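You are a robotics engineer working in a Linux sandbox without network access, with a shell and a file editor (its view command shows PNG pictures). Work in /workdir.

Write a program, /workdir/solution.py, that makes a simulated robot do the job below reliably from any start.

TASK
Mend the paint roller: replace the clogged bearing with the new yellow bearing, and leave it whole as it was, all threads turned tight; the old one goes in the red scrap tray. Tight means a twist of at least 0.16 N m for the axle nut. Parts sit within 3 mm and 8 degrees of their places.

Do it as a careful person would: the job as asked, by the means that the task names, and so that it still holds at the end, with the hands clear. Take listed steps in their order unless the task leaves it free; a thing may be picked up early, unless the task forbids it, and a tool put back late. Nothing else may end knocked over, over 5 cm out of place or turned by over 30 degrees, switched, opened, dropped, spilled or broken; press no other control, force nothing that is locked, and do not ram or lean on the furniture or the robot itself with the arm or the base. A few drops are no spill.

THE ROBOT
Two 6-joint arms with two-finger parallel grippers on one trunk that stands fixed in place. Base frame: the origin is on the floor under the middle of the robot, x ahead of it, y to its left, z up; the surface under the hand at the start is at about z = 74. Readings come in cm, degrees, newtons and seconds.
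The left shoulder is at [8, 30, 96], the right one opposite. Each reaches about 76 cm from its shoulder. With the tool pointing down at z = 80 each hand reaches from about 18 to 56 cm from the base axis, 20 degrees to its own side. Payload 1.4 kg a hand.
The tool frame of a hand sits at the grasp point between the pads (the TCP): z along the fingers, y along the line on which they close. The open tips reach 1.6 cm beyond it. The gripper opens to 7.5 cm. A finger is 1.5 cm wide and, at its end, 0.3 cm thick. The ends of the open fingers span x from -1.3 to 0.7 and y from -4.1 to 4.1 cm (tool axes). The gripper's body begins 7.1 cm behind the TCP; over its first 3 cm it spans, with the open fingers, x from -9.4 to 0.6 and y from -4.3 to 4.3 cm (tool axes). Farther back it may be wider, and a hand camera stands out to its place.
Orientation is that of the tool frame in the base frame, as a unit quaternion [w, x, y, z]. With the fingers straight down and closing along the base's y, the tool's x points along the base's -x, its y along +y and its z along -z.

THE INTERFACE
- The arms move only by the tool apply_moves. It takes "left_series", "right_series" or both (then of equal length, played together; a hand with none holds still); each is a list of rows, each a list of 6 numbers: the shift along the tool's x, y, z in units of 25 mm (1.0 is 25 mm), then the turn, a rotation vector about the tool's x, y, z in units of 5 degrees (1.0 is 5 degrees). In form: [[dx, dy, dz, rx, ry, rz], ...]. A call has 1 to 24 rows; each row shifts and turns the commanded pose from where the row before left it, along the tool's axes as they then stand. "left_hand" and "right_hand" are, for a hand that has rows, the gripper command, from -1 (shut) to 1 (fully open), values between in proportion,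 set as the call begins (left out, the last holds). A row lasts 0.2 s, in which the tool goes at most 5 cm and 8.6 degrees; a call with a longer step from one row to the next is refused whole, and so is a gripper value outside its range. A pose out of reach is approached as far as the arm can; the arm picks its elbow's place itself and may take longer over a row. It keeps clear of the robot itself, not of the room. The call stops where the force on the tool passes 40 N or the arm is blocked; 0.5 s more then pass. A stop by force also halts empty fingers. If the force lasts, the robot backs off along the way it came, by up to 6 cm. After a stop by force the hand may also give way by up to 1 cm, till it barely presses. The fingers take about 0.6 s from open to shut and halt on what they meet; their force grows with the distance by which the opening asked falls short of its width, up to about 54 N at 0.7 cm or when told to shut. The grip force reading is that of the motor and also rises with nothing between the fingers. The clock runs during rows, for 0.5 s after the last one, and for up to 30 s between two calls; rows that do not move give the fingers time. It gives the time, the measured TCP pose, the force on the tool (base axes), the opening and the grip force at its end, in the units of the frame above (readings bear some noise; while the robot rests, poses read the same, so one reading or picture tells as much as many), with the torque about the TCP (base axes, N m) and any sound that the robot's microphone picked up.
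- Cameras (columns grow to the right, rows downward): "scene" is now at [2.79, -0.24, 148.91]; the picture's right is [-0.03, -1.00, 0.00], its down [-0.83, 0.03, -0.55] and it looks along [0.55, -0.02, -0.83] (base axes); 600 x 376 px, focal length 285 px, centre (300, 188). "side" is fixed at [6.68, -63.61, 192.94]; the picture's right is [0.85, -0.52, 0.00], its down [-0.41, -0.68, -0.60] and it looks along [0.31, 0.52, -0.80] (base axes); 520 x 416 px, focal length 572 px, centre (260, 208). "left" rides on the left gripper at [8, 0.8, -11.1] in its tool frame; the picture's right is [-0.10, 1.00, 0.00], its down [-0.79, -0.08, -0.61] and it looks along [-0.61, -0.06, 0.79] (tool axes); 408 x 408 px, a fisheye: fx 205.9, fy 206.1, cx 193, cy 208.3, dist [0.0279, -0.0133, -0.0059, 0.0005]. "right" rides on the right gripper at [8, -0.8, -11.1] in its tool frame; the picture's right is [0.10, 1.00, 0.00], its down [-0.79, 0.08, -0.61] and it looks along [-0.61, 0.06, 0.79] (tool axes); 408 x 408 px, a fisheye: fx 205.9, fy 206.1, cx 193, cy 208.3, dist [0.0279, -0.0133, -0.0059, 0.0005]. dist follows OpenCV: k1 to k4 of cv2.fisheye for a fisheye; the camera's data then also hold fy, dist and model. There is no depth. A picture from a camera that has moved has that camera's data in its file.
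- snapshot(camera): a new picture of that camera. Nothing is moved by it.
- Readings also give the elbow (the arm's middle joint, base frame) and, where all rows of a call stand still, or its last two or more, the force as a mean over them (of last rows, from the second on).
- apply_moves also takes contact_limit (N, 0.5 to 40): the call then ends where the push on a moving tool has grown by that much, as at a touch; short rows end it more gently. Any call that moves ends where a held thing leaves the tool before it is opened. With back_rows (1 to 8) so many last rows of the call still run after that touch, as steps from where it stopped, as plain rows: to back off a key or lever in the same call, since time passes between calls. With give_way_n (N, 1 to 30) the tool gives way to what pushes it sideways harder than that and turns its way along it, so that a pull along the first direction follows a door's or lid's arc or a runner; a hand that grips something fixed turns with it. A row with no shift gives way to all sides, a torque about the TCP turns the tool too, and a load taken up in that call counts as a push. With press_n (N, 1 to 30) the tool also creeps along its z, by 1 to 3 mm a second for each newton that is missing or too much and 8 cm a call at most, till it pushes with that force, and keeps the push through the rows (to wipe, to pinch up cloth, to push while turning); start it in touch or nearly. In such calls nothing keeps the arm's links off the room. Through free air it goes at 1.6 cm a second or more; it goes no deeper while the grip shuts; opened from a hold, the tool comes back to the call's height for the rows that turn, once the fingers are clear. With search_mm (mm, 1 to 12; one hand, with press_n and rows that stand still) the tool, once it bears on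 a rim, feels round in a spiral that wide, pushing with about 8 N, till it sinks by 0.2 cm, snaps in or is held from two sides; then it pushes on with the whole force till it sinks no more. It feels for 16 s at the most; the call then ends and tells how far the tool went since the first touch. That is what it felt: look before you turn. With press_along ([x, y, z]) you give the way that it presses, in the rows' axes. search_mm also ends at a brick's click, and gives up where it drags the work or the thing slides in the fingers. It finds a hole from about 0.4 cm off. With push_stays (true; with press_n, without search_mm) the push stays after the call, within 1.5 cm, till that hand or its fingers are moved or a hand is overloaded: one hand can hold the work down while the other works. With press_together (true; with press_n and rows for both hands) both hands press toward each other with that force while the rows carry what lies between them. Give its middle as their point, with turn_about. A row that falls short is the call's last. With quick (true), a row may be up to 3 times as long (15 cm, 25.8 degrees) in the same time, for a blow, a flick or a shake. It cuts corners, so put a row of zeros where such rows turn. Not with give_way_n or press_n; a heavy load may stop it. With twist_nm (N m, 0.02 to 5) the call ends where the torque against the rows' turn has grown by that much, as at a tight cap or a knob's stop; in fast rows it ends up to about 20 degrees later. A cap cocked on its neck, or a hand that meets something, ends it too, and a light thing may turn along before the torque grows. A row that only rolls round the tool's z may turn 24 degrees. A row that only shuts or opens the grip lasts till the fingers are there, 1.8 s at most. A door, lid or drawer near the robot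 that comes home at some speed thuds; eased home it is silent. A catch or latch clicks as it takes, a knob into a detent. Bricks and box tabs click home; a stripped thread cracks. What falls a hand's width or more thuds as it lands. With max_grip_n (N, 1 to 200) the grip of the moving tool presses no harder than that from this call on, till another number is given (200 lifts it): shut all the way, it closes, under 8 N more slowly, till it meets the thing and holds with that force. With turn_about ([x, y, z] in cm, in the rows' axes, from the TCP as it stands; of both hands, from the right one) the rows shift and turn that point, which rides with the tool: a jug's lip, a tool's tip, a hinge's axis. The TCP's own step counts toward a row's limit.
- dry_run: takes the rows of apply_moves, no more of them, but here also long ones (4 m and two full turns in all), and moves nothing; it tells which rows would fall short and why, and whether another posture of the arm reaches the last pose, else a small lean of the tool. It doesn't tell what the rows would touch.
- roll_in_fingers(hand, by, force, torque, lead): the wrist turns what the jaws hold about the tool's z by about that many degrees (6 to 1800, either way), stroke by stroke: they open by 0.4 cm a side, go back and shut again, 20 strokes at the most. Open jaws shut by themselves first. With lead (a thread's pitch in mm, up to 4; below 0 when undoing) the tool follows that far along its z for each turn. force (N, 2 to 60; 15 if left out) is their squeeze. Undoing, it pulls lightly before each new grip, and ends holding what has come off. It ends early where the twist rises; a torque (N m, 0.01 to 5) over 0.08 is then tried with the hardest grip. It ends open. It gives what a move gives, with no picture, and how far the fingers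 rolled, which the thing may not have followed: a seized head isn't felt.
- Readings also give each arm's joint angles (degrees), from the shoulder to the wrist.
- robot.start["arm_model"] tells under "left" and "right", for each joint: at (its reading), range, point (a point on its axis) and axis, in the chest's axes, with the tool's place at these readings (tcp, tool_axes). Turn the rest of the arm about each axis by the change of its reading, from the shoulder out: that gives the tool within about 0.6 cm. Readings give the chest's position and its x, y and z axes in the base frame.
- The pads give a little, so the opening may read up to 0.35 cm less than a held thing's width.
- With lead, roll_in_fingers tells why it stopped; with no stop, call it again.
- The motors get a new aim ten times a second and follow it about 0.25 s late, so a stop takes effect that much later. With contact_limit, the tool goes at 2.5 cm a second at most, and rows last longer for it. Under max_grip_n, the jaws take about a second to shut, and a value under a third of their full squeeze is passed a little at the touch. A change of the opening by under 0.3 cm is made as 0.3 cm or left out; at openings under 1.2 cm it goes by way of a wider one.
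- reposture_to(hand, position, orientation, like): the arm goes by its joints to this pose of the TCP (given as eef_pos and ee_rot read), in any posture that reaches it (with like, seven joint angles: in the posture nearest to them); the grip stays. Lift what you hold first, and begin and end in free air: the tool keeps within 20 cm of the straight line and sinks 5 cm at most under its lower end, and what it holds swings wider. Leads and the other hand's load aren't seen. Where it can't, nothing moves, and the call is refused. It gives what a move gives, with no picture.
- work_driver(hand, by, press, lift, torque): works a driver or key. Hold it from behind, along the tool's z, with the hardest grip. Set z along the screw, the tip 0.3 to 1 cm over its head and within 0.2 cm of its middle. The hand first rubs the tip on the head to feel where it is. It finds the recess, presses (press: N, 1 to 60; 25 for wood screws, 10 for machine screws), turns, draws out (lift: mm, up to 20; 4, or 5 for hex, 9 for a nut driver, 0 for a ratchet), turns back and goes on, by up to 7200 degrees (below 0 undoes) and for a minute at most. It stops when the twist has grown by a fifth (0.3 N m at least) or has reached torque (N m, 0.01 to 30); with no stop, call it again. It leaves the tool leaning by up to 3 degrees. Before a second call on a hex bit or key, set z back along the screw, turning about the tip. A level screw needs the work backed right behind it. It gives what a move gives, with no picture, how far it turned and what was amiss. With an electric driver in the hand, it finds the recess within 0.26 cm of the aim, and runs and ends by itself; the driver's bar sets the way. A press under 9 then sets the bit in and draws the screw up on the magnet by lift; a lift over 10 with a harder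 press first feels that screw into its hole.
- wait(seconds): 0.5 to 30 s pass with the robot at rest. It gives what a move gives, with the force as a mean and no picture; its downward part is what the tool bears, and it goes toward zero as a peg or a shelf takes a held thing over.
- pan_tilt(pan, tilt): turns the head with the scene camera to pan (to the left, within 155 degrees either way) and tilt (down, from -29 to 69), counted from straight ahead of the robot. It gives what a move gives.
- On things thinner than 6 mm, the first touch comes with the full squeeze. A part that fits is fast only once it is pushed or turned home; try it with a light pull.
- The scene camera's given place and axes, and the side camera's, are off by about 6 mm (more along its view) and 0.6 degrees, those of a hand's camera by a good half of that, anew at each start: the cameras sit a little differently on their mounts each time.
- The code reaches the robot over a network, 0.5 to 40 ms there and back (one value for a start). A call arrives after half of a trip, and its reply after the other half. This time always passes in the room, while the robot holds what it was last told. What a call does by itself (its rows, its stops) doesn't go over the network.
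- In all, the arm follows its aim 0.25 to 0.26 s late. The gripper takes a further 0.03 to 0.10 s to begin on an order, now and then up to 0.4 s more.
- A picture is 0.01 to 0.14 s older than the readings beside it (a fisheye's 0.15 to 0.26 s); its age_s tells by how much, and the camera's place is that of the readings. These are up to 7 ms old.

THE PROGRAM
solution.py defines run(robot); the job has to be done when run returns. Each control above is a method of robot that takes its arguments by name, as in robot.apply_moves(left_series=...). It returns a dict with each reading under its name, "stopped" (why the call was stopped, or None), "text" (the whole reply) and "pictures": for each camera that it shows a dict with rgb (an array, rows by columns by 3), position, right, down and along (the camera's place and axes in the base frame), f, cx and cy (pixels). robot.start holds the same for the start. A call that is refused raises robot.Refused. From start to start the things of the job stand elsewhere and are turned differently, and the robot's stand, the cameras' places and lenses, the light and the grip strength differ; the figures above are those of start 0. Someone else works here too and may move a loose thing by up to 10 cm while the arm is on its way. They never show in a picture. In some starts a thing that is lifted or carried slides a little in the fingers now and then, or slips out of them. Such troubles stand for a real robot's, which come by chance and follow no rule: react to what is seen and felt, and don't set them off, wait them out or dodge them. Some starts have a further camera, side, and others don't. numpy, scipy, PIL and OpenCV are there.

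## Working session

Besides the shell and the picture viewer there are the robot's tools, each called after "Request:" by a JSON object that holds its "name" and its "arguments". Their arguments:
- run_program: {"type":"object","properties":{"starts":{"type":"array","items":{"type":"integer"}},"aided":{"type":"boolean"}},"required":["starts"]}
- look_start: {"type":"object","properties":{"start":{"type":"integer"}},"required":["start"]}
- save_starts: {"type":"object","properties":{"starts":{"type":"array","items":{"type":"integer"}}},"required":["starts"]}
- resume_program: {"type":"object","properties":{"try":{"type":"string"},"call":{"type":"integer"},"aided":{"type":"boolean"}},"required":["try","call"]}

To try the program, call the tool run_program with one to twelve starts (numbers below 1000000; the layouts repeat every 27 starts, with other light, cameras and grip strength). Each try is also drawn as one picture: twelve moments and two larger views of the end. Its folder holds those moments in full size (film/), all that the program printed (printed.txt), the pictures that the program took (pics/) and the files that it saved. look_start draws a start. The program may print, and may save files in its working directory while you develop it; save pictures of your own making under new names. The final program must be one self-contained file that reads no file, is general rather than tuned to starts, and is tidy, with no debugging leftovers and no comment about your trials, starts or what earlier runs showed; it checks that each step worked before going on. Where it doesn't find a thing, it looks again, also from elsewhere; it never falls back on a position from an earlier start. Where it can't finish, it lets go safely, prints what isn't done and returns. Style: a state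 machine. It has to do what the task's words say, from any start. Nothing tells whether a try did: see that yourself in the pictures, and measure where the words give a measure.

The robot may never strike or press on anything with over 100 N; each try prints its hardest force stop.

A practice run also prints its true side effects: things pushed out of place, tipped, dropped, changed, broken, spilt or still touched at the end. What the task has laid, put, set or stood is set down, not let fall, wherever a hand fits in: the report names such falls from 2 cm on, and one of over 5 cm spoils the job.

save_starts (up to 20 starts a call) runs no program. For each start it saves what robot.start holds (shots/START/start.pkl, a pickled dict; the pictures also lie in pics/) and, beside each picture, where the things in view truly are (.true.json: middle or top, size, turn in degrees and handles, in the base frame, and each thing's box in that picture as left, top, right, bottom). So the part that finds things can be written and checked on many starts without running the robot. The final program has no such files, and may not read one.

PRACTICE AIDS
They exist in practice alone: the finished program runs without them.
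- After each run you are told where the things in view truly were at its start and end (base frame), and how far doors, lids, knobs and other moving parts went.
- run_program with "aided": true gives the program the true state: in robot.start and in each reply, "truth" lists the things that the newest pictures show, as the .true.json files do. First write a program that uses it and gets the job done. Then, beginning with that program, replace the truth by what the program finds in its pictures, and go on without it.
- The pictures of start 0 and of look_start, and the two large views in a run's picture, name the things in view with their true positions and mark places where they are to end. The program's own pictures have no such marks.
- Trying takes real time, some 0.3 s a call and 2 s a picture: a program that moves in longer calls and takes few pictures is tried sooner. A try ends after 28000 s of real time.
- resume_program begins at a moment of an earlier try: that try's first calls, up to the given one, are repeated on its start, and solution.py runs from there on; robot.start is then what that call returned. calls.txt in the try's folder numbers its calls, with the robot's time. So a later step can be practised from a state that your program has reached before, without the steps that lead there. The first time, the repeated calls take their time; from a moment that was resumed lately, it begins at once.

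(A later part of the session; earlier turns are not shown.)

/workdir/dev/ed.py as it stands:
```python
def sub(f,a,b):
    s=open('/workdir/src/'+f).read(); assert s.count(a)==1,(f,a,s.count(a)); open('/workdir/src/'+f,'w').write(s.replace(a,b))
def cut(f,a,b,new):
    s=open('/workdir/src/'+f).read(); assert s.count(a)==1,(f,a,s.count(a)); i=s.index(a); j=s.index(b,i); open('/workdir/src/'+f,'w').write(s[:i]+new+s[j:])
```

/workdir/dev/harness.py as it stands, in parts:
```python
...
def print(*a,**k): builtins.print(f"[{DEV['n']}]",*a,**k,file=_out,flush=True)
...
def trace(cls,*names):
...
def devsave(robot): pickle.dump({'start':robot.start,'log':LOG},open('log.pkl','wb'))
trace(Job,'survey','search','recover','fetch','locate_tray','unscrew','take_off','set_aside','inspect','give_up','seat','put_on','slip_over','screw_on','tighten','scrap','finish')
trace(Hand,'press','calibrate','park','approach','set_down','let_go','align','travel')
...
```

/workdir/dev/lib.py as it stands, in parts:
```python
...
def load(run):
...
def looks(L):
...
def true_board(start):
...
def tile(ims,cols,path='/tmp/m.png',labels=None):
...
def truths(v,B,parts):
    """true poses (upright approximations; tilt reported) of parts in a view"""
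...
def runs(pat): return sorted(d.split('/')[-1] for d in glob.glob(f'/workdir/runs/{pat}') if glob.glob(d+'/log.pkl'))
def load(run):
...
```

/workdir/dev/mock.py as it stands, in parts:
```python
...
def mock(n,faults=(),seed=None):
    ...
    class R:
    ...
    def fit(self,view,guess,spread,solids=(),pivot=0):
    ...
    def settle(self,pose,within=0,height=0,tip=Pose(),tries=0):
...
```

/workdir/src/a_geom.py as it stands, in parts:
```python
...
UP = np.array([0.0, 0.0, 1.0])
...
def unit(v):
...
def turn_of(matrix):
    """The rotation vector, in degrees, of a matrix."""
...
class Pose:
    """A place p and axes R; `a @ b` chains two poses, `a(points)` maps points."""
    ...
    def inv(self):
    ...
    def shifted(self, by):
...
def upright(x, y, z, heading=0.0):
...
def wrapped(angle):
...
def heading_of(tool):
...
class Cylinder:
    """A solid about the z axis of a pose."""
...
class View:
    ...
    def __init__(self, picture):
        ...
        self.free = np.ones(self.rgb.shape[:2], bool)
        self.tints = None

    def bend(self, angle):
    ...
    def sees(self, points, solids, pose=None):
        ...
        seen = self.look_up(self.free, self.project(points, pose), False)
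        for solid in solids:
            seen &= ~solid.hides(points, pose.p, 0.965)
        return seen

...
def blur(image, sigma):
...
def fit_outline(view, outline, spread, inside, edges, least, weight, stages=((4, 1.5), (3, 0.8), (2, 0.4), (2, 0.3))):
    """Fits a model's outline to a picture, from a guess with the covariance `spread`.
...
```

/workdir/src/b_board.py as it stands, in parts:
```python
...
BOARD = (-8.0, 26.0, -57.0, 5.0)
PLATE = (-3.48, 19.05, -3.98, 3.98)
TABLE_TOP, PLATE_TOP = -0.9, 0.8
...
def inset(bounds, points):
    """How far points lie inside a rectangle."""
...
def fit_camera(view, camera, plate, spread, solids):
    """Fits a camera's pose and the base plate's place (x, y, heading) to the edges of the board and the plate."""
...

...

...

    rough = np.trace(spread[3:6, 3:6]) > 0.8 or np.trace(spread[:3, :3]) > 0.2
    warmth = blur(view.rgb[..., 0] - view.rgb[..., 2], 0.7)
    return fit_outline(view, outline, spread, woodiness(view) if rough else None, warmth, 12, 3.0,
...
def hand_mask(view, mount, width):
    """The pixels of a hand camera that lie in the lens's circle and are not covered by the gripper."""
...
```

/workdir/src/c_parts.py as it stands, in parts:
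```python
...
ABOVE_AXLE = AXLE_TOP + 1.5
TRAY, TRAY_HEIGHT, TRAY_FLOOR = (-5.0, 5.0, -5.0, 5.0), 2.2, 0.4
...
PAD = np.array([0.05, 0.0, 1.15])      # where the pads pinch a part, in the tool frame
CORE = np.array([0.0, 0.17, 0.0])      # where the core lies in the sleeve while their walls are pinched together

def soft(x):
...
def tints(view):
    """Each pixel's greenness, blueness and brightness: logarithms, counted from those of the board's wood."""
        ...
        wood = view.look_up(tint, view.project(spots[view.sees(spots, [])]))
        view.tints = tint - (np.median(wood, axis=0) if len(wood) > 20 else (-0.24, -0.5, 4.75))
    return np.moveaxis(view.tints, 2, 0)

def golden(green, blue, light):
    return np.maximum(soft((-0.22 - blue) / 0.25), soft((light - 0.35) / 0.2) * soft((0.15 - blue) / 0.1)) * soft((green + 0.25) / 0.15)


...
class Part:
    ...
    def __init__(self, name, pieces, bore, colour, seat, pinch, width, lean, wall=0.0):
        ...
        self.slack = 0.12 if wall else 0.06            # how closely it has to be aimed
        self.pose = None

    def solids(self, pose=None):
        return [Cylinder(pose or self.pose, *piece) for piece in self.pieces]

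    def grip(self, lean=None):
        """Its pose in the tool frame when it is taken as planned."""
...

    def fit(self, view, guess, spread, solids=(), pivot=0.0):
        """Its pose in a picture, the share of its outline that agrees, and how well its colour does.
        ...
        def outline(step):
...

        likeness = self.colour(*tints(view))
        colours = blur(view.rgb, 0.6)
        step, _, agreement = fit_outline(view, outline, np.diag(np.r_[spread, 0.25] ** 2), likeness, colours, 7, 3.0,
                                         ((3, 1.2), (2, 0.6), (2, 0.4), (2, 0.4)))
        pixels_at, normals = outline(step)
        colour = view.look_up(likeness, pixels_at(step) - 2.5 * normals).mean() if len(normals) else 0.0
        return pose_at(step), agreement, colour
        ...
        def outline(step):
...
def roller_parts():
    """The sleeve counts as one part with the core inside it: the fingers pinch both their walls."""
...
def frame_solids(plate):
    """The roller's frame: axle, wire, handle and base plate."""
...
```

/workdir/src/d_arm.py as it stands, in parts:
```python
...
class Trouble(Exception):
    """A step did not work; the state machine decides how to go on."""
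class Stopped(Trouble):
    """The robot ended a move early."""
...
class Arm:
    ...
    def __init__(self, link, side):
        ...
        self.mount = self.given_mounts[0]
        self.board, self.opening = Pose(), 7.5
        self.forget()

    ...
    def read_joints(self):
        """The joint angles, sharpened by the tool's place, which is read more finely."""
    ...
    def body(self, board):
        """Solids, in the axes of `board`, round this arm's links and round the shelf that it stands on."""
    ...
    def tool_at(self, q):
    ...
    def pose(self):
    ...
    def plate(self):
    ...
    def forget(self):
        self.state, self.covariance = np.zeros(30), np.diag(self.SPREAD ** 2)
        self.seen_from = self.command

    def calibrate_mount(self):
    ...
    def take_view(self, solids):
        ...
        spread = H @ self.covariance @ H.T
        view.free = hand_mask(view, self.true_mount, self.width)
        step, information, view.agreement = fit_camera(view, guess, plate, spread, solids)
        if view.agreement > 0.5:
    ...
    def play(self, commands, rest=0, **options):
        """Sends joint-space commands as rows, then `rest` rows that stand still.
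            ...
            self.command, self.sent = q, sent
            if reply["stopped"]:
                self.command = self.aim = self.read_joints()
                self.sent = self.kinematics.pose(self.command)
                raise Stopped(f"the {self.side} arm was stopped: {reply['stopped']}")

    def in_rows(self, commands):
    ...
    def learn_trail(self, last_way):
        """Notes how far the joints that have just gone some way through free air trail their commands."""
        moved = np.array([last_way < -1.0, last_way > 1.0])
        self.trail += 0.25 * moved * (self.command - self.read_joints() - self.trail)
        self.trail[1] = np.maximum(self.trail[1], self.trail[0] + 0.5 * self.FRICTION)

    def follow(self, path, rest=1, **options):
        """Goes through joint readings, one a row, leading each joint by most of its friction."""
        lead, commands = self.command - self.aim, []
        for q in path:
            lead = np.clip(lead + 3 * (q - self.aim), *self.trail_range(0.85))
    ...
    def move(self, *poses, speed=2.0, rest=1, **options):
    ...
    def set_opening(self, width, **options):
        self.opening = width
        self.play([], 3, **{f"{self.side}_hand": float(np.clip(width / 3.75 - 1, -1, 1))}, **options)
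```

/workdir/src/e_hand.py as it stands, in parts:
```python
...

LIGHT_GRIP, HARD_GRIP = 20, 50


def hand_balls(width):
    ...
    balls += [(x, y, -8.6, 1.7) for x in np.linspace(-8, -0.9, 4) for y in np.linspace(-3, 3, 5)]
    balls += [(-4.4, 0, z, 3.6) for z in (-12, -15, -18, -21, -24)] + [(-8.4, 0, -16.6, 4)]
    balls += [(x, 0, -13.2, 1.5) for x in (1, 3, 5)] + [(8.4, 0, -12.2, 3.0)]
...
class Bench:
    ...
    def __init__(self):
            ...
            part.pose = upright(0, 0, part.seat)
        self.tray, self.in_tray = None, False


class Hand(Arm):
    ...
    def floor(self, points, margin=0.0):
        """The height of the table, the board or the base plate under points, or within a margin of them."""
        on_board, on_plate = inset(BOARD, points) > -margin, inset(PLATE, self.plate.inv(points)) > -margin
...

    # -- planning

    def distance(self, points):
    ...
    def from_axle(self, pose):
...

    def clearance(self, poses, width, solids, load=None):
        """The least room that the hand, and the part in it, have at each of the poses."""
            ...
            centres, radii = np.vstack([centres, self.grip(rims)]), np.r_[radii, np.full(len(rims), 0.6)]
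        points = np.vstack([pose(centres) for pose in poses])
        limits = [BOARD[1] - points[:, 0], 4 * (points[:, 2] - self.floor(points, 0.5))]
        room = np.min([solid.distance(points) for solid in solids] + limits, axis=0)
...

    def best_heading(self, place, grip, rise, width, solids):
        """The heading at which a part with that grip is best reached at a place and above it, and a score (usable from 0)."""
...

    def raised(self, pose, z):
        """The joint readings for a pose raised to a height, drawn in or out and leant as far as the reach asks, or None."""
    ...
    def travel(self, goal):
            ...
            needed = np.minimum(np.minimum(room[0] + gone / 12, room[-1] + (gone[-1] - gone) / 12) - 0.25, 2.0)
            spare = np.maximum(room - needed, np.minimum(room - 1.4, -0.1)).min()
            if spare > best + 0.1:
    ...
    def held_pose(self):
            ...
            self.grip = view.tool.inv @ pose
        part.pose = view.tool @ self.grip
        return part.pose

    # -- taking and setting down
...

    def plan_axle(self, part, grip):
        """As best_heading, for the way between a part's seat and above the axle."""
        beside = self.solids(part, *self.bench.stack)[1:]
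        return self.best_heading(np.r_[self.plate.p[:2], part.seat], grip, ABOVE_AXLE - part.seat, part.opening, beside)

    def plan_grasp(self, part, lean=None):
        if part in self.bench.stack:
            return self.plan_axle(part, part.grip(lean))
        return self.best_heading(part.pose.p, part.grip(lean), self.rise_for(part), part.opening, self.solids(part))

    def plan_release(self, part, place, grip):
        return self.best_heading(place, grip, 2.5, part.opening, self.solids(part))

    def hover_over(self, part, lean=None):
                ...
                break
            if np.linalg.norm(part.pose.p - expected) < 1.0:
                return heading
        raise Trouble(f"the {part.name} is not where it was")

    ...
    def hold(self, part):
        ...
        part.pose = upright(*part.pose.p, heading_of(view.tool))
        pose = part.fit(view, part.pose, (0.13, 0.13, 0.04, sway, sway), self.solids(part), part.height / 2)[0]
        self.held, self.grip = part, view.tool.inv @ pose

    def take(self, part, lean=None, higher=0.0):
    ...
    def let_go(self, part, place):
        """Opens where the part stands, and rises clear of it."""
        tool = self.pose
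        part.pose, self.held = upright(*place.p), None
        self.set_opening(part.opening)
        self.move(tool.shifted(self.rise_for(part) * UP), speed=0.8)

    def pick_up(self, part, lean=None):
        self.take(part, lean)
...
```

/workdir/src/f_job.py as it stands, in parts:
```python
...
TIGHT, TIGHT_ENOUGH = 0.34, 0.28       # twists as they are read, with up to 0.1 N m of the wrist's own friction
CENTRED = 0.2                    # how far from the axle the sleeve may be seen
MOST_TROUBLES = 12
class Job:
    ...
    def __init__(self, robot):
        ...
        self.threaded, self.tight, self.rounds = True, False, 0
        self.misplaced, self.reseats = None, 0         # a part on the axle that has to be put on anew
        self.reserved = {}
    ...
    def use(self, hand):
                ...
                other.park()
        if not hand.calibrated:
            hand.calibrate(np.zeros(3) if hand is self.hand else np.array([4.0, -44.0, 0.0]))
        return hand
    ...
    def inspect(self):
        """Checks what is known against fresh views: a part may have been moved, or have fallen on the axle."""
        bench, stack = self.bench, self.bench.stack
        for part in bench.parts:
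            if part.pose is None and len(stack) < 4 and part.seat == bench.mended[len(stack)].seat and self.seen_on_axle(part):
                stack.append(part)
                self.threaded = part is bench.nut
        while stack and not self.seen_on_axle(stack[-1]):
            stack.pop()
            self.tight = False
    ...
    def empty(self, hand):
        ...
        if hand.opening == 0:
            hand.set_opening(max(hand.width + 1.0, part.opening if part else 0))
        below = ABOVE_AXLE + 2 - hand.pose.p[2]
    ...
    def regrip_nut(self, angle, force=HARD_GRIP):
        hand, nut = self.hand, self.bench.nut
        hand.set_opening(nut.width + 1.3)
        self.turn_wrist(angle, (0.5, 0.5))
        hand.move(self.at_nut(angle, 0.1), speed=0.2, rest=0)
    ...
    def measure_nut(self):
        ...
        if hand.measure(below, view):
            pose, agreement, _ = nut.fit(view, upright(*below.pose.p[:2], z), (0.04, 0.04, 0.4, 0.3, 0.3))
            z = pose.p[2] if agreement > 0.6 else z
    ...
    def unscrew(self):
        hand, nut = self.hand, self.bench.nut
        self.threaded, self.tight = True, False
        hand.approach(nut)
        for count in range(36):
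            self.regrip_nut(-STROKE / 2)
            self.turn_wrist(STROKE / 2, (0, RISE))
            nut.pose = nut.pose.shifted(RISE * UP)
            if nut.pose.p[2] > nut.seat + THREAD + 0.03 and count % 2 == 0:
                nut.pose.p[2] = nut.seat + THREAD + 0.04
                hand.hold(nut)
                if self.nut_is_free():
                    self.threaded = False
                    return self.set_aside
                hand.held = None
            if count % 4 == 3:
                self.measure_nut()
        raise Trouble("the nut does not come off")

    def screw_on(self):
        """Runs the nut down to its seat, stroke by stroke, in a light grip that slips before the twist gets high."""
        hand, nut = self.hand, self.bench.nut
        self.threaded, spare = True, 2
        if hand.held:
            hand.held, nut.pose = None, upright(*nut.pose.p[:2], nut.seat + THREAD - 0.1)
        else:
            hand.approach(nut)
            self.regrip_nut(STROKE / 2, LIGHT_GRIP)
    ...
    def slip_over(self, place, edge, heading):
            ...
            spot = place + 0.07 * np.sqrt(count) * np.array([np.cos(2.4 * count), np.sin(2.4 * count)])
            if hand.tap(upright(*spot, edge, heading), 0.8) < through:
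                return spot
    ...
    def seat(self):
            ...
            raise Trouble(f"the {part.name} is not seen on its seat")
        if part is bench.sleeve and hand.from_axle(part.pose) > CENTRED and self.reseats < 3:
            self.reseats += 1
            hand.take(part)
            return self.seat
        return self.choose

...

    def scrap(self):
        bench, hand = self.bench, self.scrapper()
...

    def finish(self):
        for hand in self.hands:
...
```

```bash
cd /workdir; cat > /tmp/e1.py <<'E'
exec(open('/workdir/dev/ed.py').read())
# --- views
sub('a_geom.py','''        self.tints = None
''','''        self.tints, self.screens = None, []        # screens: solids that hide things in this picture alone
''')
sub('a_geom.py','''        for solid in solids:
            seen &=''','''        for solid in solids + self.screens:
            seen &=''')
sub('b_board.py','''    rough = np.trace(spread[3:6, 3:6]) > 0.8 or np.trace(spread[:3, :3]) > 0.2
''','''    rough = (np.diag(spread).reshape(3, 3).sum(1) > (0.2, 0.8, 1.0)).any()
''')
# --- colours
sub('c_parts.py','''CORE = np''','''WOOD = np.array([-0.24, -0.5, 4.75])       # about the board's tints
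CORE = np''')
sub('c_parts.py','''        view.tints = tint - (np.median(wood, axis=0) if len(wood) > 20 else (-0.24, -0.5, 4.75))
''','''        wood = wood[(abs(wood - WOOD) < (0.2, 0.3, 0.85)).all(1)]
        view.tints = tint - (np.median(wood, axis=0) if len(wood) > 20 else WOOD)
''')
sub('c_parts.py','''    return np.maximum(soft((-0.22 - blue) / 0.25), soft((light - 0.35) / 0.2) * soft((0.15 - blue) / 0.1)) * soft((green + 0.25) / 0.15)
''','''    yellow = soft((0.6 * np.minimum(light, 0) - 0.22 - blue) / 0.25)
    glint = soft((light - 0.35) / 0.2) * soft((0.15 - blue) / 0.1)
    return np.maximum(yellow, glint) * soft((green + 0.25) / 0.15)
''')
sub('c_parts.py','''def fit(self, view, guess, spread, solids=(), pivot=0.0):''','''def fit(self, view, guess, spread, solids, pivot=0.0):''')
cut('c_parts.py','''        likeness = self.colour(*tints(view))
        colours = blur''','''        pixels_at, normals = outline(step)
        colour =''','''        def fitted(inside):
            return fit_outline(view, outline, np.diag(np.r_[spread, 0.25] ** 2), inside, colours, 7, 3.0,
                               ((3, 1.2), (2, 0.6), (2, 0.4), (2, 0.4)))[::2]

        likeness, colours = self.colour(*tints(view)), blur(view.rgb, 0.6)
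        step, agreement = fitted(likeness)
        if agreement < 0.7:
            step, agreement = max((step, agreement), fitted(None), key=lambda fit: fit[1])
''')
sub('c_parts.py','''        self.pose = None

    def solids''','''        self.pose = None
        self.flats = None              # where it has eight flats: a heading at which the fingers meet two of them
        self.tried = []                # the headings at which the fingers have gone for it since they last held it

    def solids''')
sub('f_job.py','''(0.04, 0.04, 0.4, 0.3, 0.3))''','''(0.04, 0.04, 0.4, 0.3, 0.3), [])''')
# --- arm
sub('d_arm.py','''        self.board, self.opening = Pose(), 7.5
''','''        self.board, self.opening, self.state = Pose(), 7.5, np.zeros(30)
''')
sub('d_arm.py','''        self.state, self.covariance = np.zeros(30), np.diag(self.SPREAD ** 2)
        self.seen_from = self.command
''','''        self.state[:self.PLATE.start] = 0
        self.covariance, self.seen_from = np.diag(self.SPREAD ** 2), self.command

    def doubt_plate(self):
        """Lets the next pictures find the base plate anew."""
        self.covariance[self.PLATE, self.PLATE] += np.diag([1.5, 1.5, 5.0]) ** 2
''')
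sub('d_arm.py','''        view.free = hand_mask(view, self.true_mount, self.width)
''','''        view.free, view.screens = hand_mask(view, self.true_mount, self.width), self.body(self.board)[2:4]
''')
sub('d_arm.py','''            if reply["stopped"]:
                self.command = self.aim = self.read_joints()
                self.sent = self.kinematics.pose(self.command)
                raise Stopped(f"the {self.side} arm was stopped: {reply['stopped']}")
''','''            if reply["stopped"] or "out of reach" in reply["text"]:
                self.rebase()
            if reply["stopped"]:
                raise Stopped(f"the {self.side} arm was stopped: {reply['stopped']}")

    def rebase(self, lead=0.0):
        """Reckons the robot's command anew from the readings: where a row falls short, it becomes the measured pose."""
        self.aim = self.read_joints()
        self.command = self.aim + lead
        self.sent = self.kinematics.pose(self.command)
''')
sub('d_arm.py','''        """Notes how far the joints that have just gone some way through free air trail their commands."""
''','''        """Notes how far the joints that have just gone some way through free air trail their commands.

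        More than friction explains means that the robot's command is not the one that is reckoned here.
        """
        aim = self.aim
        if abs(aim - self.read_joints()).max() > 2.3:
            self.rebase(self.command - aim)
            return self.follow([aim])
''')
sub('d_arm.py','''**{f"{self.side}_hand": float(np.clip(width / 3.75 - 1, -1, 1))}, **options)
''','''**{f"{self.side}_hand": float(np.clip(width / 3.75 - 1, -1, 1))}, **options)

    def release(self, width):
        """Takes the push off the joints, so that they stay where they are, and opens the fingers."""
        self.aim = self.read_joints()
        self.play([self.aim + self.trail.mean(0)], 1)
        self.set_opening(width)
''')
# --- hand
sub('e_hand.py','''LIGHT_GRIP, HARD_GRIP = 20, 50
''','''SOFT_GRIP, LIGHT_GRIP, HARD_GRIP = 10, 20, 50
WRIST = (-4.4, 0.0, -16.6)         # where the wrist's axes meet, in the tool frame
''')
sub('e_hand.py',''' for z in (-12, -15, -18, -21, -24)] + [(-8.4, 0, -16.6, 4)]''',''' for z in (-12, -15, -18, -21, -24)]''')
sub('e_hand.py','''        self.tray, self.in_tray = None, False
''','''        self.end_bearing.flats = 22.5
        self.tray, self.in_tray = None, False
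''')
cut('e_hand.py','''        """The height of the table, the board''','''
    # -- planning''','''        """The height of the table, the board, the tray or the base plate under points, or within a margin of them."""
        levels = [(PLATE, self.plate, PLATE_TOP), (TRAY, self.bench.tray, TRAY_FLOOR), (BOARD, Pose(), 0.0)]
        levels = [(inset(bounds, pose.inv(points)) > -margin, z) for bounds, pose, z in levels if pose]
        return np.select(*zip(*levels), TABLE_TOP)
''')
sub('e_hand.py','''    def clearance(self, poses''','''    def wrist_motor(self, pose):
        """The centres of two balls round the motor that stands out from the wrist, however the hand is rolled."""
        across = np.cross(UP, pose(WRIST) - self.shoulder)
        return pose(WRIST) + np.outer((4, 8), unit(np.cross(pose.R[:, 2], across)))

    def clearance(self, poses''')
sub('e_hand.py','''        points = np.vstack([pose(centres) for pose in poses])
''','''        points, radii = np.vstack([np.vstack([pose(centres), self.wrist_motor(pose)]) for pose in poses]), np.r_[radii, 4, 4]
''')
cut('e_hand.py','''    def best_heading(''','''    def raised(''','''    def best_heading(self, place, grip, rise, width, solids, flats=None, tried=()):
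        """The heading at which a part with that grip is best reached at a place and above it, and a score (usable from 0).

        Headings that meet the part's flats come first, and those that have been tried come last.
        """
        best, outward = (None, -9.0), self.outward(place)
        options = [(roll, 1.0 if flats is None else 0.1) for roll in range(-110, 111, 10)]
        if flats is not None:
            options += [(roll, 1.0) for roll in np.arange((flats - outward) % 45 - 135, 111, 45) if roll > -111]
        for roll, weight in options:
            tool = upright(*place, outward + roll) @ grip.inv
            margin = self.reach(tool.shifted(rise * UP))[1]
            if margin > 2:
                margin = min(margin, self.reach(tool)[1])
                room = self.clearance([tool.shifted(z * UP) for z in np.linspace(0, rise, 4)], width, solids).min()
                score = min((margin - 2) / 13, (room - 0.5) / 2, 1.0) * (1 - abs(roll) / 1000)
                if score > 0:
                    score *= weight * 0.5 ** sum(abs(wrapped(outward + roll - heading)) < 25 for heading in tried)
                if score > best[1]:
                    best = (outward + roll, score)
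        return best

''')
sub('e_hand.py','''    def plan_axle(self, part, grip):''','''    def plan_axle(self, part, grip, **wishes):''')
sub('e_hand.py','''        return self.best_heading(np.r_[self.plate.p[:2], part.seat], grip, ABOVE_AXLE - part.seat, part.opening, beside)
''','''        place = np.r_[self.plate.p[:2], part.seat]
        return self.best_heading(place, grip, ABOVE_AXLE - part.seat, part.opening, beside, **wishes)
''')
cut('e_hand.py','''    def plan_grasp(''','''    def plan_release''','''    def plan_grasp(self, part, lean=None):
        """On the axle, fingers that miss a part's flats would twist it, and wedge it in the core."""
        if part in self.bench.stack:
            return self.plan_axle(part, part.grip(lean), flats=part.flats, tried=part.tried)
        rise, solids = self.rise_for(part), self.solids(part)
        return self.best_heading(part.pose.p, part.grip(lean), rise, part.opening, solids, tried=part.tried)

''')
sub('e_hand.py','''            if np.linalg.norm(part.pose.p - expected) < 1.0:
''','''            if np.linalg.norm(part.pose.p - expected) < 1.0:
                part.tried.append(heading)
''')
sub('e_hand.py','''        part.pose = view.tool @ self.grip
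        return part.pose
''','''        part.pose, part.tried = view.tool @ self.grip, []
        return part.pose
''')
sub('e_hand.py','''        pose = part.fit(view, part.pose, (0.13, 0.13, 0.04, sway, sway), self.solids(part), part.height / 2)[0]
        self.held, self.grip = part, view.tool.inv @ pose
''','''        pose, agreement, _ = part.fit(view, part.pose, (0.13, 0.13, 0.04, sway, sway), self.solids(part), part.height / 2)
        self.held, self.grip = part, view.tool.inv @ (pose if agreement > 0.45 else part.pose)
''')
sub('e_hand.py','''        tool = self.pose
        part.pose, self.held = upright(*place.p), None
        self.set_opening(part.opening)
''','''        tool = self.pose
        part.pose, self.held = upright(*place.p), None
        if part.flats is not None:
            part.flats = heading_of(tool)
        self.release(max(part.opening, self.width + 1.0))
''')
# --- job
sub('f_job.py','''        if not hand.calibrated:
            hand.calibrate(''','''        hand.state[hand.PLATE] = self.hand.state[hand.PLATE]
        if not hand.calibrated:
            hand.calibrate(''')
sub('f_job.py','''        bench, stack = self.bench, self.bench.stack
        for part in bench.parts:
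''','''        bench, stack = self.bench, self.bench.stack
        self.use(self.hand).doubt_plate()
        self.hand.overlook(np.zeros(3))
        for part in stack:
            part.pose = upright(*self.hand.plate.p[:2], part.pose.p[2])
        for part in bench.parts:
''')
sub('f_job.py','''            hand.set_opening(max(hand.width + 1.0, part.opening if part else 0))''','''            hand.release(max(hand.width + 1.0, part.opening if part else 0))''')
sub('f_job.py','''        hand.set_opening(nut.width + 1.3)
        hand.move(hand.pose.shifted(0.6 * UP), speed=0.3)''','''        hand.release(nut.width + 1.3)
        hand.move(hand.pose.shifted(0.6 * UP), speed=0.3)''')
sub('f_job.py','''        else:
            self.tight = True
        return self.choose
''','''        else:
            self.tight = True
            return self.centre_sleeve
        return self.choose

    def centre_sleeve(self):
        """The sleeve has play round the core: where it is seen off the axle, a soft pinch moves it back."""
        hand, sleeve, nut = self.hand, self.bench.sleeve, self.bench.nut
        for _ in range(3):
            view = hand.look()
            if not (hand.measure(nut, view) and hand.measure(sleeve, view)):
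                raise Trouble("the sleeve or the nut is not seen on the axle")
            x, y, _ = sleeve.pose.p - nut.pose.p
            if np.hypot(x, y) < CENTRED:
                break
            angle = (np.degrees(np.arctan2(y, x)) - hand.outward(nut.pose.p)) % 180 - 90
            hand.set_opening(7.5)
            self.turn_wrist(angle, (2.5, 2.5))
            hand.move(self.at_nut(angle, -3.5), speed=0.6)
            hand.settle(self.at_nut(angle, -3.6), 0.06, 0.3)
            hand.shut(SOFT_GRIP)
            hand.release(7.5)
            hand.move(self.at_nut(angle, 2.5), speed=0.8)
        return self.choose
''')
sub('f_job.py','''CENTRED = 0.2                    # how far from the axle the sleeve may be seen''','''CENTRED = 0.17                   # how far from the axle the sleeve may be seen''')
sub('f_job.py','''        if part is bench.sleeve and hand.from_axle(part.pose) > CENTRED and self.reseats < 3:
            self.reseats += 1
            hand.take(part)
            return self.seat
''','')
sub('f_job.py','''        self.misplaced, self.reseats = None, 0         # a part''','''        self.misplaced = None              # a part''')
sub('f_job.py','''heading), 0.8) < through''','''heading), 1.0 if hand.held.wall else 0.8) < through''')
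cut('f_job.py','''    def scrap(self):''','''    def finish''','''    def lay_in_tray(self, hand):
        bench = self.bench
        self.fetch(bench.clogged, hand, (10, 25, 35))
        for _ in range(3):
            hand.bring_over(bench.tray(TRAY_FLOOR * UP))
            if self.tray_is_there(hand):
                break
            self.locate_tray(hand)
        hand.set_down(bench.tray(TRAY_FLOOR * UP), 0.15)

    def scrap(self):
        bench, hand = self.bench, self.scrapper()
        for _ in range(3):
            self.locate_tray(self.use(hand))
            bench.in_tray = inset(TRAY, bench.tray.inv(bench.clogged.pose.p)) > bench.clogged.radius
            if bench.in_tray:
                return self.choose
            self.lay_in_tray(hand)
        raise Trouble("the clogged bearing is not seen in the tray")

''')
E
python3 /tmp/e1.py && sed -i "s/'screw_on','tighten','scrap','finish')/'screw_on','tighten','centre_sleeve','scrap','finish')/" dev/harness.py && dev/build.sh && timeout 500 python3 dev/mock.py 0,12,3,21
```

```text
OK  0 None [] left 479 calls 11s l:nut>5,-14 l:end>-3,-13 l:sle>11,-9 l:clo>-4,-26 r:clo>8,-52 DONE | 0.4 3.0 3.5 12.9 14.0
OK  12 None [] right 488 calls 13s r:nut>8,-20 r:end>13,-14 r:sle>15,-23 r:clo>4,-14 r:clo>8,-52 DONE | 0.4 3.0 3.5 12.9 14.0
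OK  3 None [] left 479 calls 12s l:nut>-5,-24 l:end>4,-9 l:sle>-4,-8 l:clo>4,-16 r:clo>8,-52 DONE | 0.4 3.0 3.5 12.9 14.0
OK  21 None [] left 477 calls 12s l:nut>3,-8 l:end>0,-18 l:sle>-4,-10 l:clo>-4,-26 r:clo>8,-52 DONE | 0.4 3.0 3.5 12.9 14.0
```

```bash
cd /workdir; cat > /tmp/t1.py <<'E'
exec(open('/workdir/dev/lib.py').read())
L=load('035_start42'); B=true_board(L['start'])
for v in [v for v in looks(L) if 310<=v.n<=420][:14]:
    fr=[t for t in v.truth if 'frame' in t['name']]
    spread=np.diag(np.r_[[.06]*3,[.25]*3,1.5,1.5,5]**2)
    solids=frame_solids(Pose())+[Cylinder(Pose(),2.8,3.5,13.4)]
    step,info,ag=fit_camera(v,v.pose,np.zeros(3),spread,solids)
    print(v.n,'cam',v.pose.p,'plate',step[6:],'sd',np.sqrt(np.diag(np.linalg.inv(info+np.linalg.inv(spread))))[6:],'agree %.2f (was %.2f)'%(ag,v.agreement),fr and (B.inv(fr[0]['centre']),fr[0]['yaw']-turn_of(B.R)[2]))
print('unmoved')
for run in ('035_start41','035_start57','035_start66'):
  L=load(run)
  for v in looks(L)[1:5]:
    step,info,ag=fit_camera(v,v.pose,np.zeros(3),spread,solids); print(run,v.n,step[6:],'%.2f (%.2f)'%(ag,v.agreement))
E
python3 /tmp/t1.py
```

```text
320 cam [-12.19   3.62  29.87] plate [-0.28 -1.88  6.03] sd [0.03 0.02 0.12] agree 0.92 (was 0.72) (array([ 7.5, -1.1,  7.7]), np.float64(-84.0))
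323 cam [-11.56  -3.26  30.29] plate [-0.27 -1.86  5.9 ] sd [0.03 0.03 0.14] agree 0.91 (was 0.65) (array([ 7.5, -1.1,  7.7]), np.float64(-84.0))
326 cam [-7.56  8.5  30.77] plate [-0.26 -1.91  6.04] sd [0.03 0.02 0.13] agree 0.94 (was 0.72) (array([ 7.5, -1.1,  7.7]), np.float64(-84.0))
329 cam [-12.25   3.58  30.  ] plate [-0.27 -1.87  5.92] sd [0.03 0.03 0.13] agree 0.92 (was 0.68) (array([ 7.5, -1.1,  7.7]), np.float64(-84.0))
332 cam [-11.48  -3.11  30.45] plate [-0.24 -1.87  5.83] sd [0.03 0.03 0.13] agree 0.90 (was 0.61) (array([ 7.5, -1.1,  7.7]), np.float64(-84.0))
335 cam [-7.61  8.5  30.85] plate [-0.27 -1.91  6.04] sd [0.03 0.02 0.13] agree 0.94 (was 0.67) (array([ 7.5, -1.1,  7.7]), np.float64(-84.0))
338 cam [-13.85  -3.2   29.91] plate [-0.25 -1.9   5.94] sd [0.03 0.03 0.13] agree 0.89 (was 0.70) (array([ 7.5, -1.1,  7.7]), np.float64(-84.0))
341 cam [-13.76  -3.43  29.91] plate [-0.25 -1.89  5.92] sd [0.03 0.03 0.13] agree 0.87 (was 0.68) (array([ 7.5, -1.1,  7.7]), np.float64(-84.0))
344 cam [-17.22  -8.22  29.97] plate [-0.26 -1.84  6.  ] sd [0.03 0.04 0.13] agree 0.96 (was 0.65) (array([ 7.5, -1.1,  7.7]), np.float64(-84.0))
347 cam [-11.5    3.71  30.04] plate [-0.28 -1.88  5.98] sd [0.03 0.02 0.12] agree 0.92 (was 0.69) (array([ 7.5, -1.1,  7.7]), np.float64(-84.0))
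350 cam [-14.58 -11.13  30.71] plate [-0.24 -1.85  5.84] sd [0.03 0.03 0.13] agree 0.96 (was 0.64) (array([ 7.5, -1.1,  7.7]), np.float64(-84.0))
353 cam [-19.67 -15.76  30.84] plate [-0.26 -1.84  5.88] sd [0.03 0.04 0.22] agree 0.90 (was 0.66) (array([ 7.5, -1.1,  7.7]), np.float64(-84.0))
356 cam [-9.65 -4.04 30.79] plate [-0.25 -1.88  5.9 ] sd [0.03 0.03 0.13] agree 0.97 (was 0.66) (array([ 7.5, -1.1,  7.7]), np.float64(-84.0))
360 cam [-6.8   0.29 31.23] plate [-0.23 -1.87  5.98] sd [0.02 0.03 0.12] agree 0.92 (was 0.70) (array([ 7.5, -1.1,  7.7]), np.float64(-84.0))
unmoved
035_start41 15 [ 0.    0.01 -0.09] 0.93 (0.94)
035_start41 18 [ 0.02  0.03 -0.13] 0.96 (1.00)
035_start41 21 [-0.   -0.03 -0.  ] 0.95 (0.95)
035_start41 24 [-0.    0.02 -0.18] 0.93 (0.94)
035_start57 16 [-0.02  0.01 -0.03] 0.93 (0.94)
035_start57 19 [-0.01  0.05 -0.26] 0.96 (0.96)
035_start57 22 [ 0.   -0.01 -0.04] 0.95 (0.95)
035_start57 25 [-0.02  0.01 -0.1 ] 0.94 (0.95)
035_start66 16 [ 0.02 -0.01  0.07] 0.83 (0.83)
035_start66 19 [ 0.   -0.02  0.1 ] 0.85 (0.85)
035_start66 22 [ 0.07 -0.04 -0.2 ] 0.95 (0.95)
035_start66 25 [ 0.03 -0.    0.06] 0.82 (0.82)
```

```bash
cd /workdir; cat > /tmp/t2.py <<'E'
exec(open('/workdir/dev/lib.py').read())
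for run in runs('032*')+runs('035*'):
    t=open(f'/workdir/runs/{run}/out.txt').read()
    import re
    m=re.findall(r'\[(\d+)\] scrap',t)
    if not m or 'Done' not in t: continue
    n=int(m[0]); L=load(run); B=true_board(L['start']); v=[v for v in looks(L) if v.n<=n][-1]
    P=roller_parts(); cl,new,sl,eb,nut=P; pl=v.meta['state'][27:30]; plate=upright(pl[0],pl[1],0,pl[2])
    for p in (new,sl,eb,nut): p.pose=upright(pl[0],pl[1],p.seat)
    R={}
    for p in (nut,sl):
        so=frame_solids(plate)+sum((o.solids() for o in (new,sl,eb,nut) if o is not p),[])
        R[p]=p.fit(v,p.pose,(.13,.13,.04,.3,.3),so)
    T=truths(v,B,P)
    print(run,'seen',(R[sl][0].p-R[nut][0].p)[:2],'%.2f'%np.linalg.norm((R[sl][0].p-R[nut][0].p)[:2]),'true',(T['sleeve'][0].p-T['nut'][0].p)[:2] if 'sleeve' in T and 'nut' in T else None,'agree %.2f %.2f col %.2f'%(R[nut][1],R[sl][1],R[sl][2]),'tool z %.1f'%v.tool.p[2])
E
python3 /tmp/t2.py
```

```text
032_start27 seen [-0.07  0.01] 0.07 true [-0.1  0. ] agree 0.81 0.84 col 0.94 tool z 18.4
032_start28 seen [-0.07  0.11] 0.13 true [-0.1  0.1] agree 0.84 0.85 col 0.96 tool z 19.1
032_start29 seen [-0.14 -0.08] 0.16 true [-0.1  0. ] agree 0.84 0.90 col 0.97 tool z 18.5
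032_start31 seen [-0.16  0.01] 0.16 true [-0.2  0.1] agree 0.89 0.89 col 0.95 tool z 18.7
032_start32 seen [-0.14 -0.09] 0.17 true [-0.1 -0.1] agree 0.84 0.86 col 0.97 tool z 18.4
032_start33 seen [-0.09 -0.04] 0.10 true [-0.1 -0.1] agree 0.80 0.85 col 0.94 tool z 18.6
032_start34 seen [ 0.01 -0.04] 0.05 true [0. 0.] agree 0.77 0.93 col 0.96 tool z 19.0
032_start35 seen [-0.13 -0.07] 0.15 true [-0.1 -0.1] agree 0.88 0.86 col 0.97 tool z 18.6
032_start36 seen [ 0.01 -0.02] 0.02 true [-0.1  0. ] agree 0.80 0.87 col 0.93 tool z 18.7
032_start37 seen [-0.05 -0.03] 0.06 true [-0.2  0. ] agree 0.88 0.86 col 0.94 tool z 18.7
032_start38 seen [ 0.08 -0.06] 0.10 true [ 0.1 -0.1] agree 0.80 0.94 col 0.95 tool z 18.8
035_start40 seen [-0.02 -0.07] 0.07 true [0. 0.] agree 0.81 0.88 col 0.95 tool z 19.4
035_start41 seen [0.02 0.25] 0.25 true [0.  0.3] agree 0.78 0.85 col 0.94 tool z 19.8
035_start43 seen [ 0.07 -0.12] 0.14 true [ 0.  -0.1] agree 0.88 0.91 col 0.95 tool z 18.9
035_start45 seen [-0.03 -0.08] 0.09 true [ 0.  -0.1] agree 0.88 0.86 col 0.93 tool z 18.7
035_start46 seen [-0.05 -0.07] 0.08 true [-0.1 -0.1] agree 0.86 0.88 col 0.92 tool z 19.0
035_start48 seen [ 0.   -0.08] 0.08 true [ 0.  -0.1] agree 0.88 0.91 col 0.97 tool z 18.8
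035_start57 seen [ 0.08 -0.07] 0.11 true [0. 0.] agree 0.86 0.94 col 0.91 tool z 18.9
```

```bash
cd /workdir; cat > /tmp/t3.py <<'E'
exec(open('/workdir/dev/lib.py').read())
for run in runs('035*'):
    L=load(run); refs=[]
    for v in looks(L)[:400:2]:
        tints(v); r,g,b=np.moveaxis(np.log(blur(v.rgb,.7)+10),2,0); t=np.stack([g-r,b-(r+g)/2,(r+g+b)/3],-1)
        refs.append((t-v.tints)[200,200])
    refs=np.array(refs); print(run,len(refs),'median',np.median(refs,0),'min',refs.min(0),'max',refs.max(0),'fallback',(abs(refs-WOOD).max(1)<1e-5).sum())
E
python3 /tmp/t3.py; (timeout 570 python3 dev/mock.py stress 2067,2001,2002,2003,2004, | cut -c1-400)
```

```text
035_start40 78 median [-0.16 -0.39  4.87] min [-0.18 -0.45  4.62] max [-0.14 -0.29  5.  ] fallback 0
035_start41 57 median [-0.17 -0.42  4.91] min [-0.18 -0.43  4.78] max [-0.13 -0.32  5.02] fallback 0
035_start42 68 median [-0.23 -0.49  4.87] min [-0.25 -0.5   4.75] max [-0.22 -0.47  4.97] fallback 0
035_start43 56 median [-0.13 -0.33  4.86] min [-0.14 -0.34  4.78] max [-0.11 -0.24  5.09] fallback 0
035_start44 129 median [-0.19 -0.44  4.92] min [-0.2  -0.47  4.77] max [-0.16 -0.38  5.04] fallback 0
035_start45 54 median [-0.16 -0.38  4.99] min [-0.16 -0.4   4.84] max [-0.12 -0.27  5.1 ] fallback 0
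035_start46 58 median [-0.19 -0.45  4.8 ] min [-0.21 -0.5   4.66] max [-0.18 -0.35  5.05] fallback 0
035_start48 61 median [-0.18 -0.41  4.96] min [-0.18 -0.43  4.87] max [-0.15 -0.34  5.07] fallback 0
035_start50 91 median [-0.12 -0.33  4.97] min [-0.12 -0.34  4.88] max [-0.1  -0.29  5.09] fallback 0
035_start57 112 median [-0.2  -0.53  4.76] min [-0.2  -0.53  4.64] max [-0.14 -0.34  5.05] fallback 0
035_start66 200 median [-0.19 -0.43  4.98] min [-0.2  -0.47  4.76] max [-0.15 -0.35  5.1 ] fallback 0
035_start67 105 median [-0.14 -0.34  4.94] min [-0.15 -0.39  4.64] max [-0.13 -0.28  5.11] fallback 0
BAD 48 2067 ['move_new'] left 273 calls 43s l:nut>-1,-17 l:end>2,-9 l:sle>-4,-12 l:clo>-4,-26 MOVED new 14.3,-9.7 {new bearing is not where it was.} {left hand finds no free way.} {left hand finds no free way.} {left hand finds no free way.} {left hand finds no free way.} {left hand finds no free way.} {left hand finds no free way.} {left hand finds no free way.} {left hand finds no free way.} {le
OK  52 2001 ['move_sle'] left 504 calls 15s l:nut>2,-12 l:end>-5,-8 l:sle>8,-8 l:clo>-4,-15 MOVED sle 15.4,-12.3 {sleeve is not where it was.} l:sle>8,-8 r:clo>8,-52 DONE | 0.4 3.0 3.5 12.9 14.0
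OK  10 2002 [] left 477 calls 11s l:nut>4,-15 l:end>-3,-13 l:sle>11,-9 l:clo>-4,-29 r:clo>8,-52 DONE | 0.4 3.0 3.5 12.9 14.0
OK  2 2003 ['move_sle'] left 507 calls 15s l:nut>-1,-10 l:end>0,-17 l:sle>7,-11 l:clo>-4,-25 MOVED sle 11.7,-8.1 {sleeve is not where it was.} l:sle>7,-11 r:clo>8,-52 DONE | 0.4 3.0 3.5 12.9 14.0
OK  29 2004 ['move_new'] left 484 calls 12s l:nut>0,-17 l:end>-1,-10 l:sle>7,-11 l:clo>-4,-23 MOVED new -4.5,-14.8 {new bearing is not where it was.} r:clo>8,-52 DONE | 0.4 3.0 3.5 12.9 14.0
```

```bash
cd /workdir; python3 - <<'E'
exec(open('/workdir/dev/ed.py').read())
sub('c_parts.py','WOOD = np.array([-0.24, -0.5, 4.75]) ','WOOD = np.array([-0.18, -0.44, 4.85])')
sub('c_parts.py','(0.2, 0.3, 0.85)','(0.2, 0.26, 0.9)')
s=open('dev/mock.py').read()
s=s.replace("HARD=(","""_tr=Hand.travel
def travel(self,goal):
    try: _tr(self,goal)
    except Trouble as e:
        here=self.tool_at(self.aim); so=self.solids(self.held)
        sys.stdout.write(f'{e} here {here.p} h{heading_of(here):.0f} goal {goal.p} h{heading_of(goal):.0f} out {self.outward(goal.p):.0f} dist {self.distance(goal.p):.1f} room {self.clearance([here,goal],self.width,so,self.held)} margin {self.reach(goal)[1]:.1f} up {[self.raised(goal,z) is not None for z in range(6,37,3)]} {self.reach(goal)[0]}\\n')
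        for z in range(6,30,3):
            q=self.raised(goal,z)
            if q is not None: p=self.tool_at(q); sys.stdout.write(f'   {z} {p.p} {self.clearance([p],self.width,so,self.held)}\\n')
        raise SystemExit
Hand.travel=travel
HARD=(""")
open('/tmp/mock2.py','w').write(s)
E
python3 /tmp/mock2.py stress 2067, | cut -c1-400
```

```text
the left hand finds no free way here [-10.79  -6.07  21.25] h-28 goal [ 13.73 -10.01   4.61] h30 out -20 dist 60.0 room [7.93 1.2 ] margin 7.0 up [True, True, True, True, True, True, True, True, True, True, True] [ 26.22  74.14  33.91  47.95 122.31  47.06]
   6 [ 13.73 -10.01   6.  ] [1.54]
   9 [12.79 -9.66  9.  ] [0.51]
   12 [12.79 -9.66 12.  ] [2.73]
   15 [12.79 -9.66 15.  ] [5.73]
   18 [11.85 -9.31 18.  ] [7.67]
   21 [10.92 -8.97 21.  ] [8.27]
   24 [10.92 -8.97 24.  ] [9.46]
   27 [ 9.98 -8.62 27.  ] [10.44]
```

```bash
cd /workdir; python3 - <<'E'
exec(open('/workdir/dev/ed.py').read())
sub('e_hand.py','np.minimum(room - 1.4, -0.1)','np.minimum(0.6 * (room - 1.4), -0.1)')
sub('e_hand.py','''                room = self.clearance([tool.shifted(z * UP) for z in np.linspace(0, rise, 4)], width, solids).min()
''','''                room = self.clearance([tool.shifted(z * UP) for z in np.linspace(0, rise + 5, 7)], width, solids).min()
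''')
E
cat dev/st.sh; rm -f /tmp/st*.txt; (python3 dev/mock.py stress 2050 2085 > /tmp/st1.txt 2>&1 &); timeout 570 python3 dev/mock.py stress 2085 2120 > /tmp/st2.txt 2>&1; bash dev/st.sh
```

```text
cat /tmp/st[12].txt | cut -c1-3 | sort | uniq -c; cat /tmp/st[12].txt | grep -o "{[^}]*}" | grep -v "not where\|held thing" | sort | uniq -c | sort -rn; grep -h "^BAD" /tmp/st[12].txt | cut -c1-300
     66 OK 
      4 {right hand finds no free way.}
```

```bash
cd /workdir; sleep 30; bash dev/st.sh; grep -h "no free way" /tmp/st[12].txt | cut -c1-420; s=$(grep -h "no free way" /tmp/st[12].txt | head -1 | awk '{print $3}'); python3 /tmp/mock2.py stress $s, | cut -c1-300
```

```text
     69 OK 
      4 {right hand finds no free way.}
OK  66 2076 ['move_clo'] right 523 calls 19s r:nut>8,-20 r:end>13,-14 r:sle>15,-24 r:clo>4,-14 {right hand finds no free way.} MOVED clo 7.7,-11.5 {clogged bearing is not where it was.} {right hand finds no free way.} r:clo>2,-14 r:clo>8,-52 DONE | 0.4 3.0 3.5 12.9 14.0
OK  40 2086 ['move_clo'] right 496 calls 15s r:nut>-5,-12 r:end>10,-16 r:sle>15,-9 r:clo>2,-14 {right hand finds no free way.} MOVED clo 5.9,-21.9 {clogged bearing is not where it was.} r:clo>8,-52 DONE | 0.4 3.0 3.5 12.9 14.0
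OK  66 2111 [] right 485 calls 15s r:nut>7,-20 r:end>11,-13 r:sle>15,-22 r:clo>2,-13 {right hand finds no free way.} r:clo>8,-52 DONE | 0.4 3.0 3.5 12.9 14.0
the right hand finds no free way here [-0.04 -0.18 18.67] h90 goal [  6.24 -50.54  21.25] h-29 out -29 dist 21.2 room [1.41 3.68] margin 28.3 up [True, True, True, True, True, True, True, True, True, True, False] [-73.61 -17.65 123.18  59.66  89.58   1.51]
   6 [  6.24 -50.54   6.  ] [-2.]
   9 [  6.24 -50.54   9.  ] [1.]
   12 [  6.24 -50.54  12.  ] [2.5]
   15 [  6.24 -50.54  15.  ] [2.83]
   18 [  6.24 -50.54  18.  ] [3.22]
   21 [  6.24 -50.54  21.  ] [3.64]
   24 [  6.24 -50.54  24.  ] [5.95]
   27 [  6.24 -50.54  27.  ] [8.84]
```

```bash
cd /workdir; python3 - <<'E'
s=open('/tmp/mock2.py').read()
s=s.replace("        raise SystemExit","""        f=self.clearance
        def cl(poses,*a):
            r=f(poses,*a); k=r.argmin(); P=poses[k]; c,rad=hand_balls(self.width); pts=np.vstack([P(c),self.wrist_motor(P)]); rad=np.r_[rad,4,4]
            D=np.array([x.distance(pts)-rad for x in so]); i,j=np.unravel_index(D.argmin(),D.shape)
            sys.stdout.write(f'  min {r.min():.2f} at {k}/{len(r)} {P.p} h{heading_of(P):.0f} solid {i} ball {j}/{len(rad)} {D.min():.2f} xlim {(26-pts[:,0]-rad).min():.2f}\\n'); return r
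        self.clearance=cl
        try: _tr(self,goal)
        except Trouble: pass
        raise SystemExit""")
open('/tmp/mock2.py','w').write(s)
E
python3 /tmp/mock2.py stress 2111, | cut -c1-300 | tail -14
```

```text
   24 [  6.25 -50.53  24.  ] [6.28]
   27 [  6.25 -50.53  27.  ] [9.03]
  min -3.13 at 72/135 [ 17.13 -30.47  22.54] h26 solid 4 ball 92/95 10.38 xlim -3.13
  min -3.13 at 72/135 [ 17.13 -30.47  22.54] h26 solid 4 ball 92/95 10.38 xlim -3.13
  min -3.13 at 72/135 [ 17.13 -30.47  22.54] h26 solid 4 ball 92/95 10.38 xlim -3.13
  min -3.13 at 72/135 [ 17.13 -30.47  22.54] h26 solid 4 ball 92/95 10.38 xlim -3.13
  min -3.13 at 72/135 [ 17.13 -30.47  22.54] h26 solid 4 ball 92/95 10.38 xlim -3.13
  min -3.13 at 72/135 [ 17.13 -30.47  22.54] h26 solid 4 ball 92/95 10.38 xlim -3.13
  min -3.13 at 72/135 [ 17.13 -30.47  22.54] h26 solid 4 ball 92/95 10.38 xlim -3.13
  min -3.20 at 82/147 [ 17.17 -30.78  23.66] h25 solid 4 ball 92/95 10.30 xlim -3.20
  min -3.29 at 93/165 [ 17.27 -30.71  26.68] h25 solid 4 ball 92/95 12.72 xlim -3.29
  min -2.85 at 98/177 [ 17.24 -30.76  29.52] h25 solid 4 ball 92/95 15.17 xlim -2.85
  min -1.33 at 101/179 [ 16.06 -32.26  31.73] h23 solid 3 ball 0/95 15.78 xlim -1.33
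  min 0.01 at 101/181 [ 15.48 -33.17  34.23] h21 solid 4 ball 41/95 17.86 xlim 0.01
```

```bash
cd /workdir; python3 - <<'E'
exec(open('/workdir/dev/lib.py').read())
ims=[]
for n in (66,40,0,21):
    S=pickle.load(open(f'shots/{n}/start.pkl','rb')); ims.append(S['pictures']['scene']['rgb'])
tile(ims,2)
E
```

```text
(no output)
```

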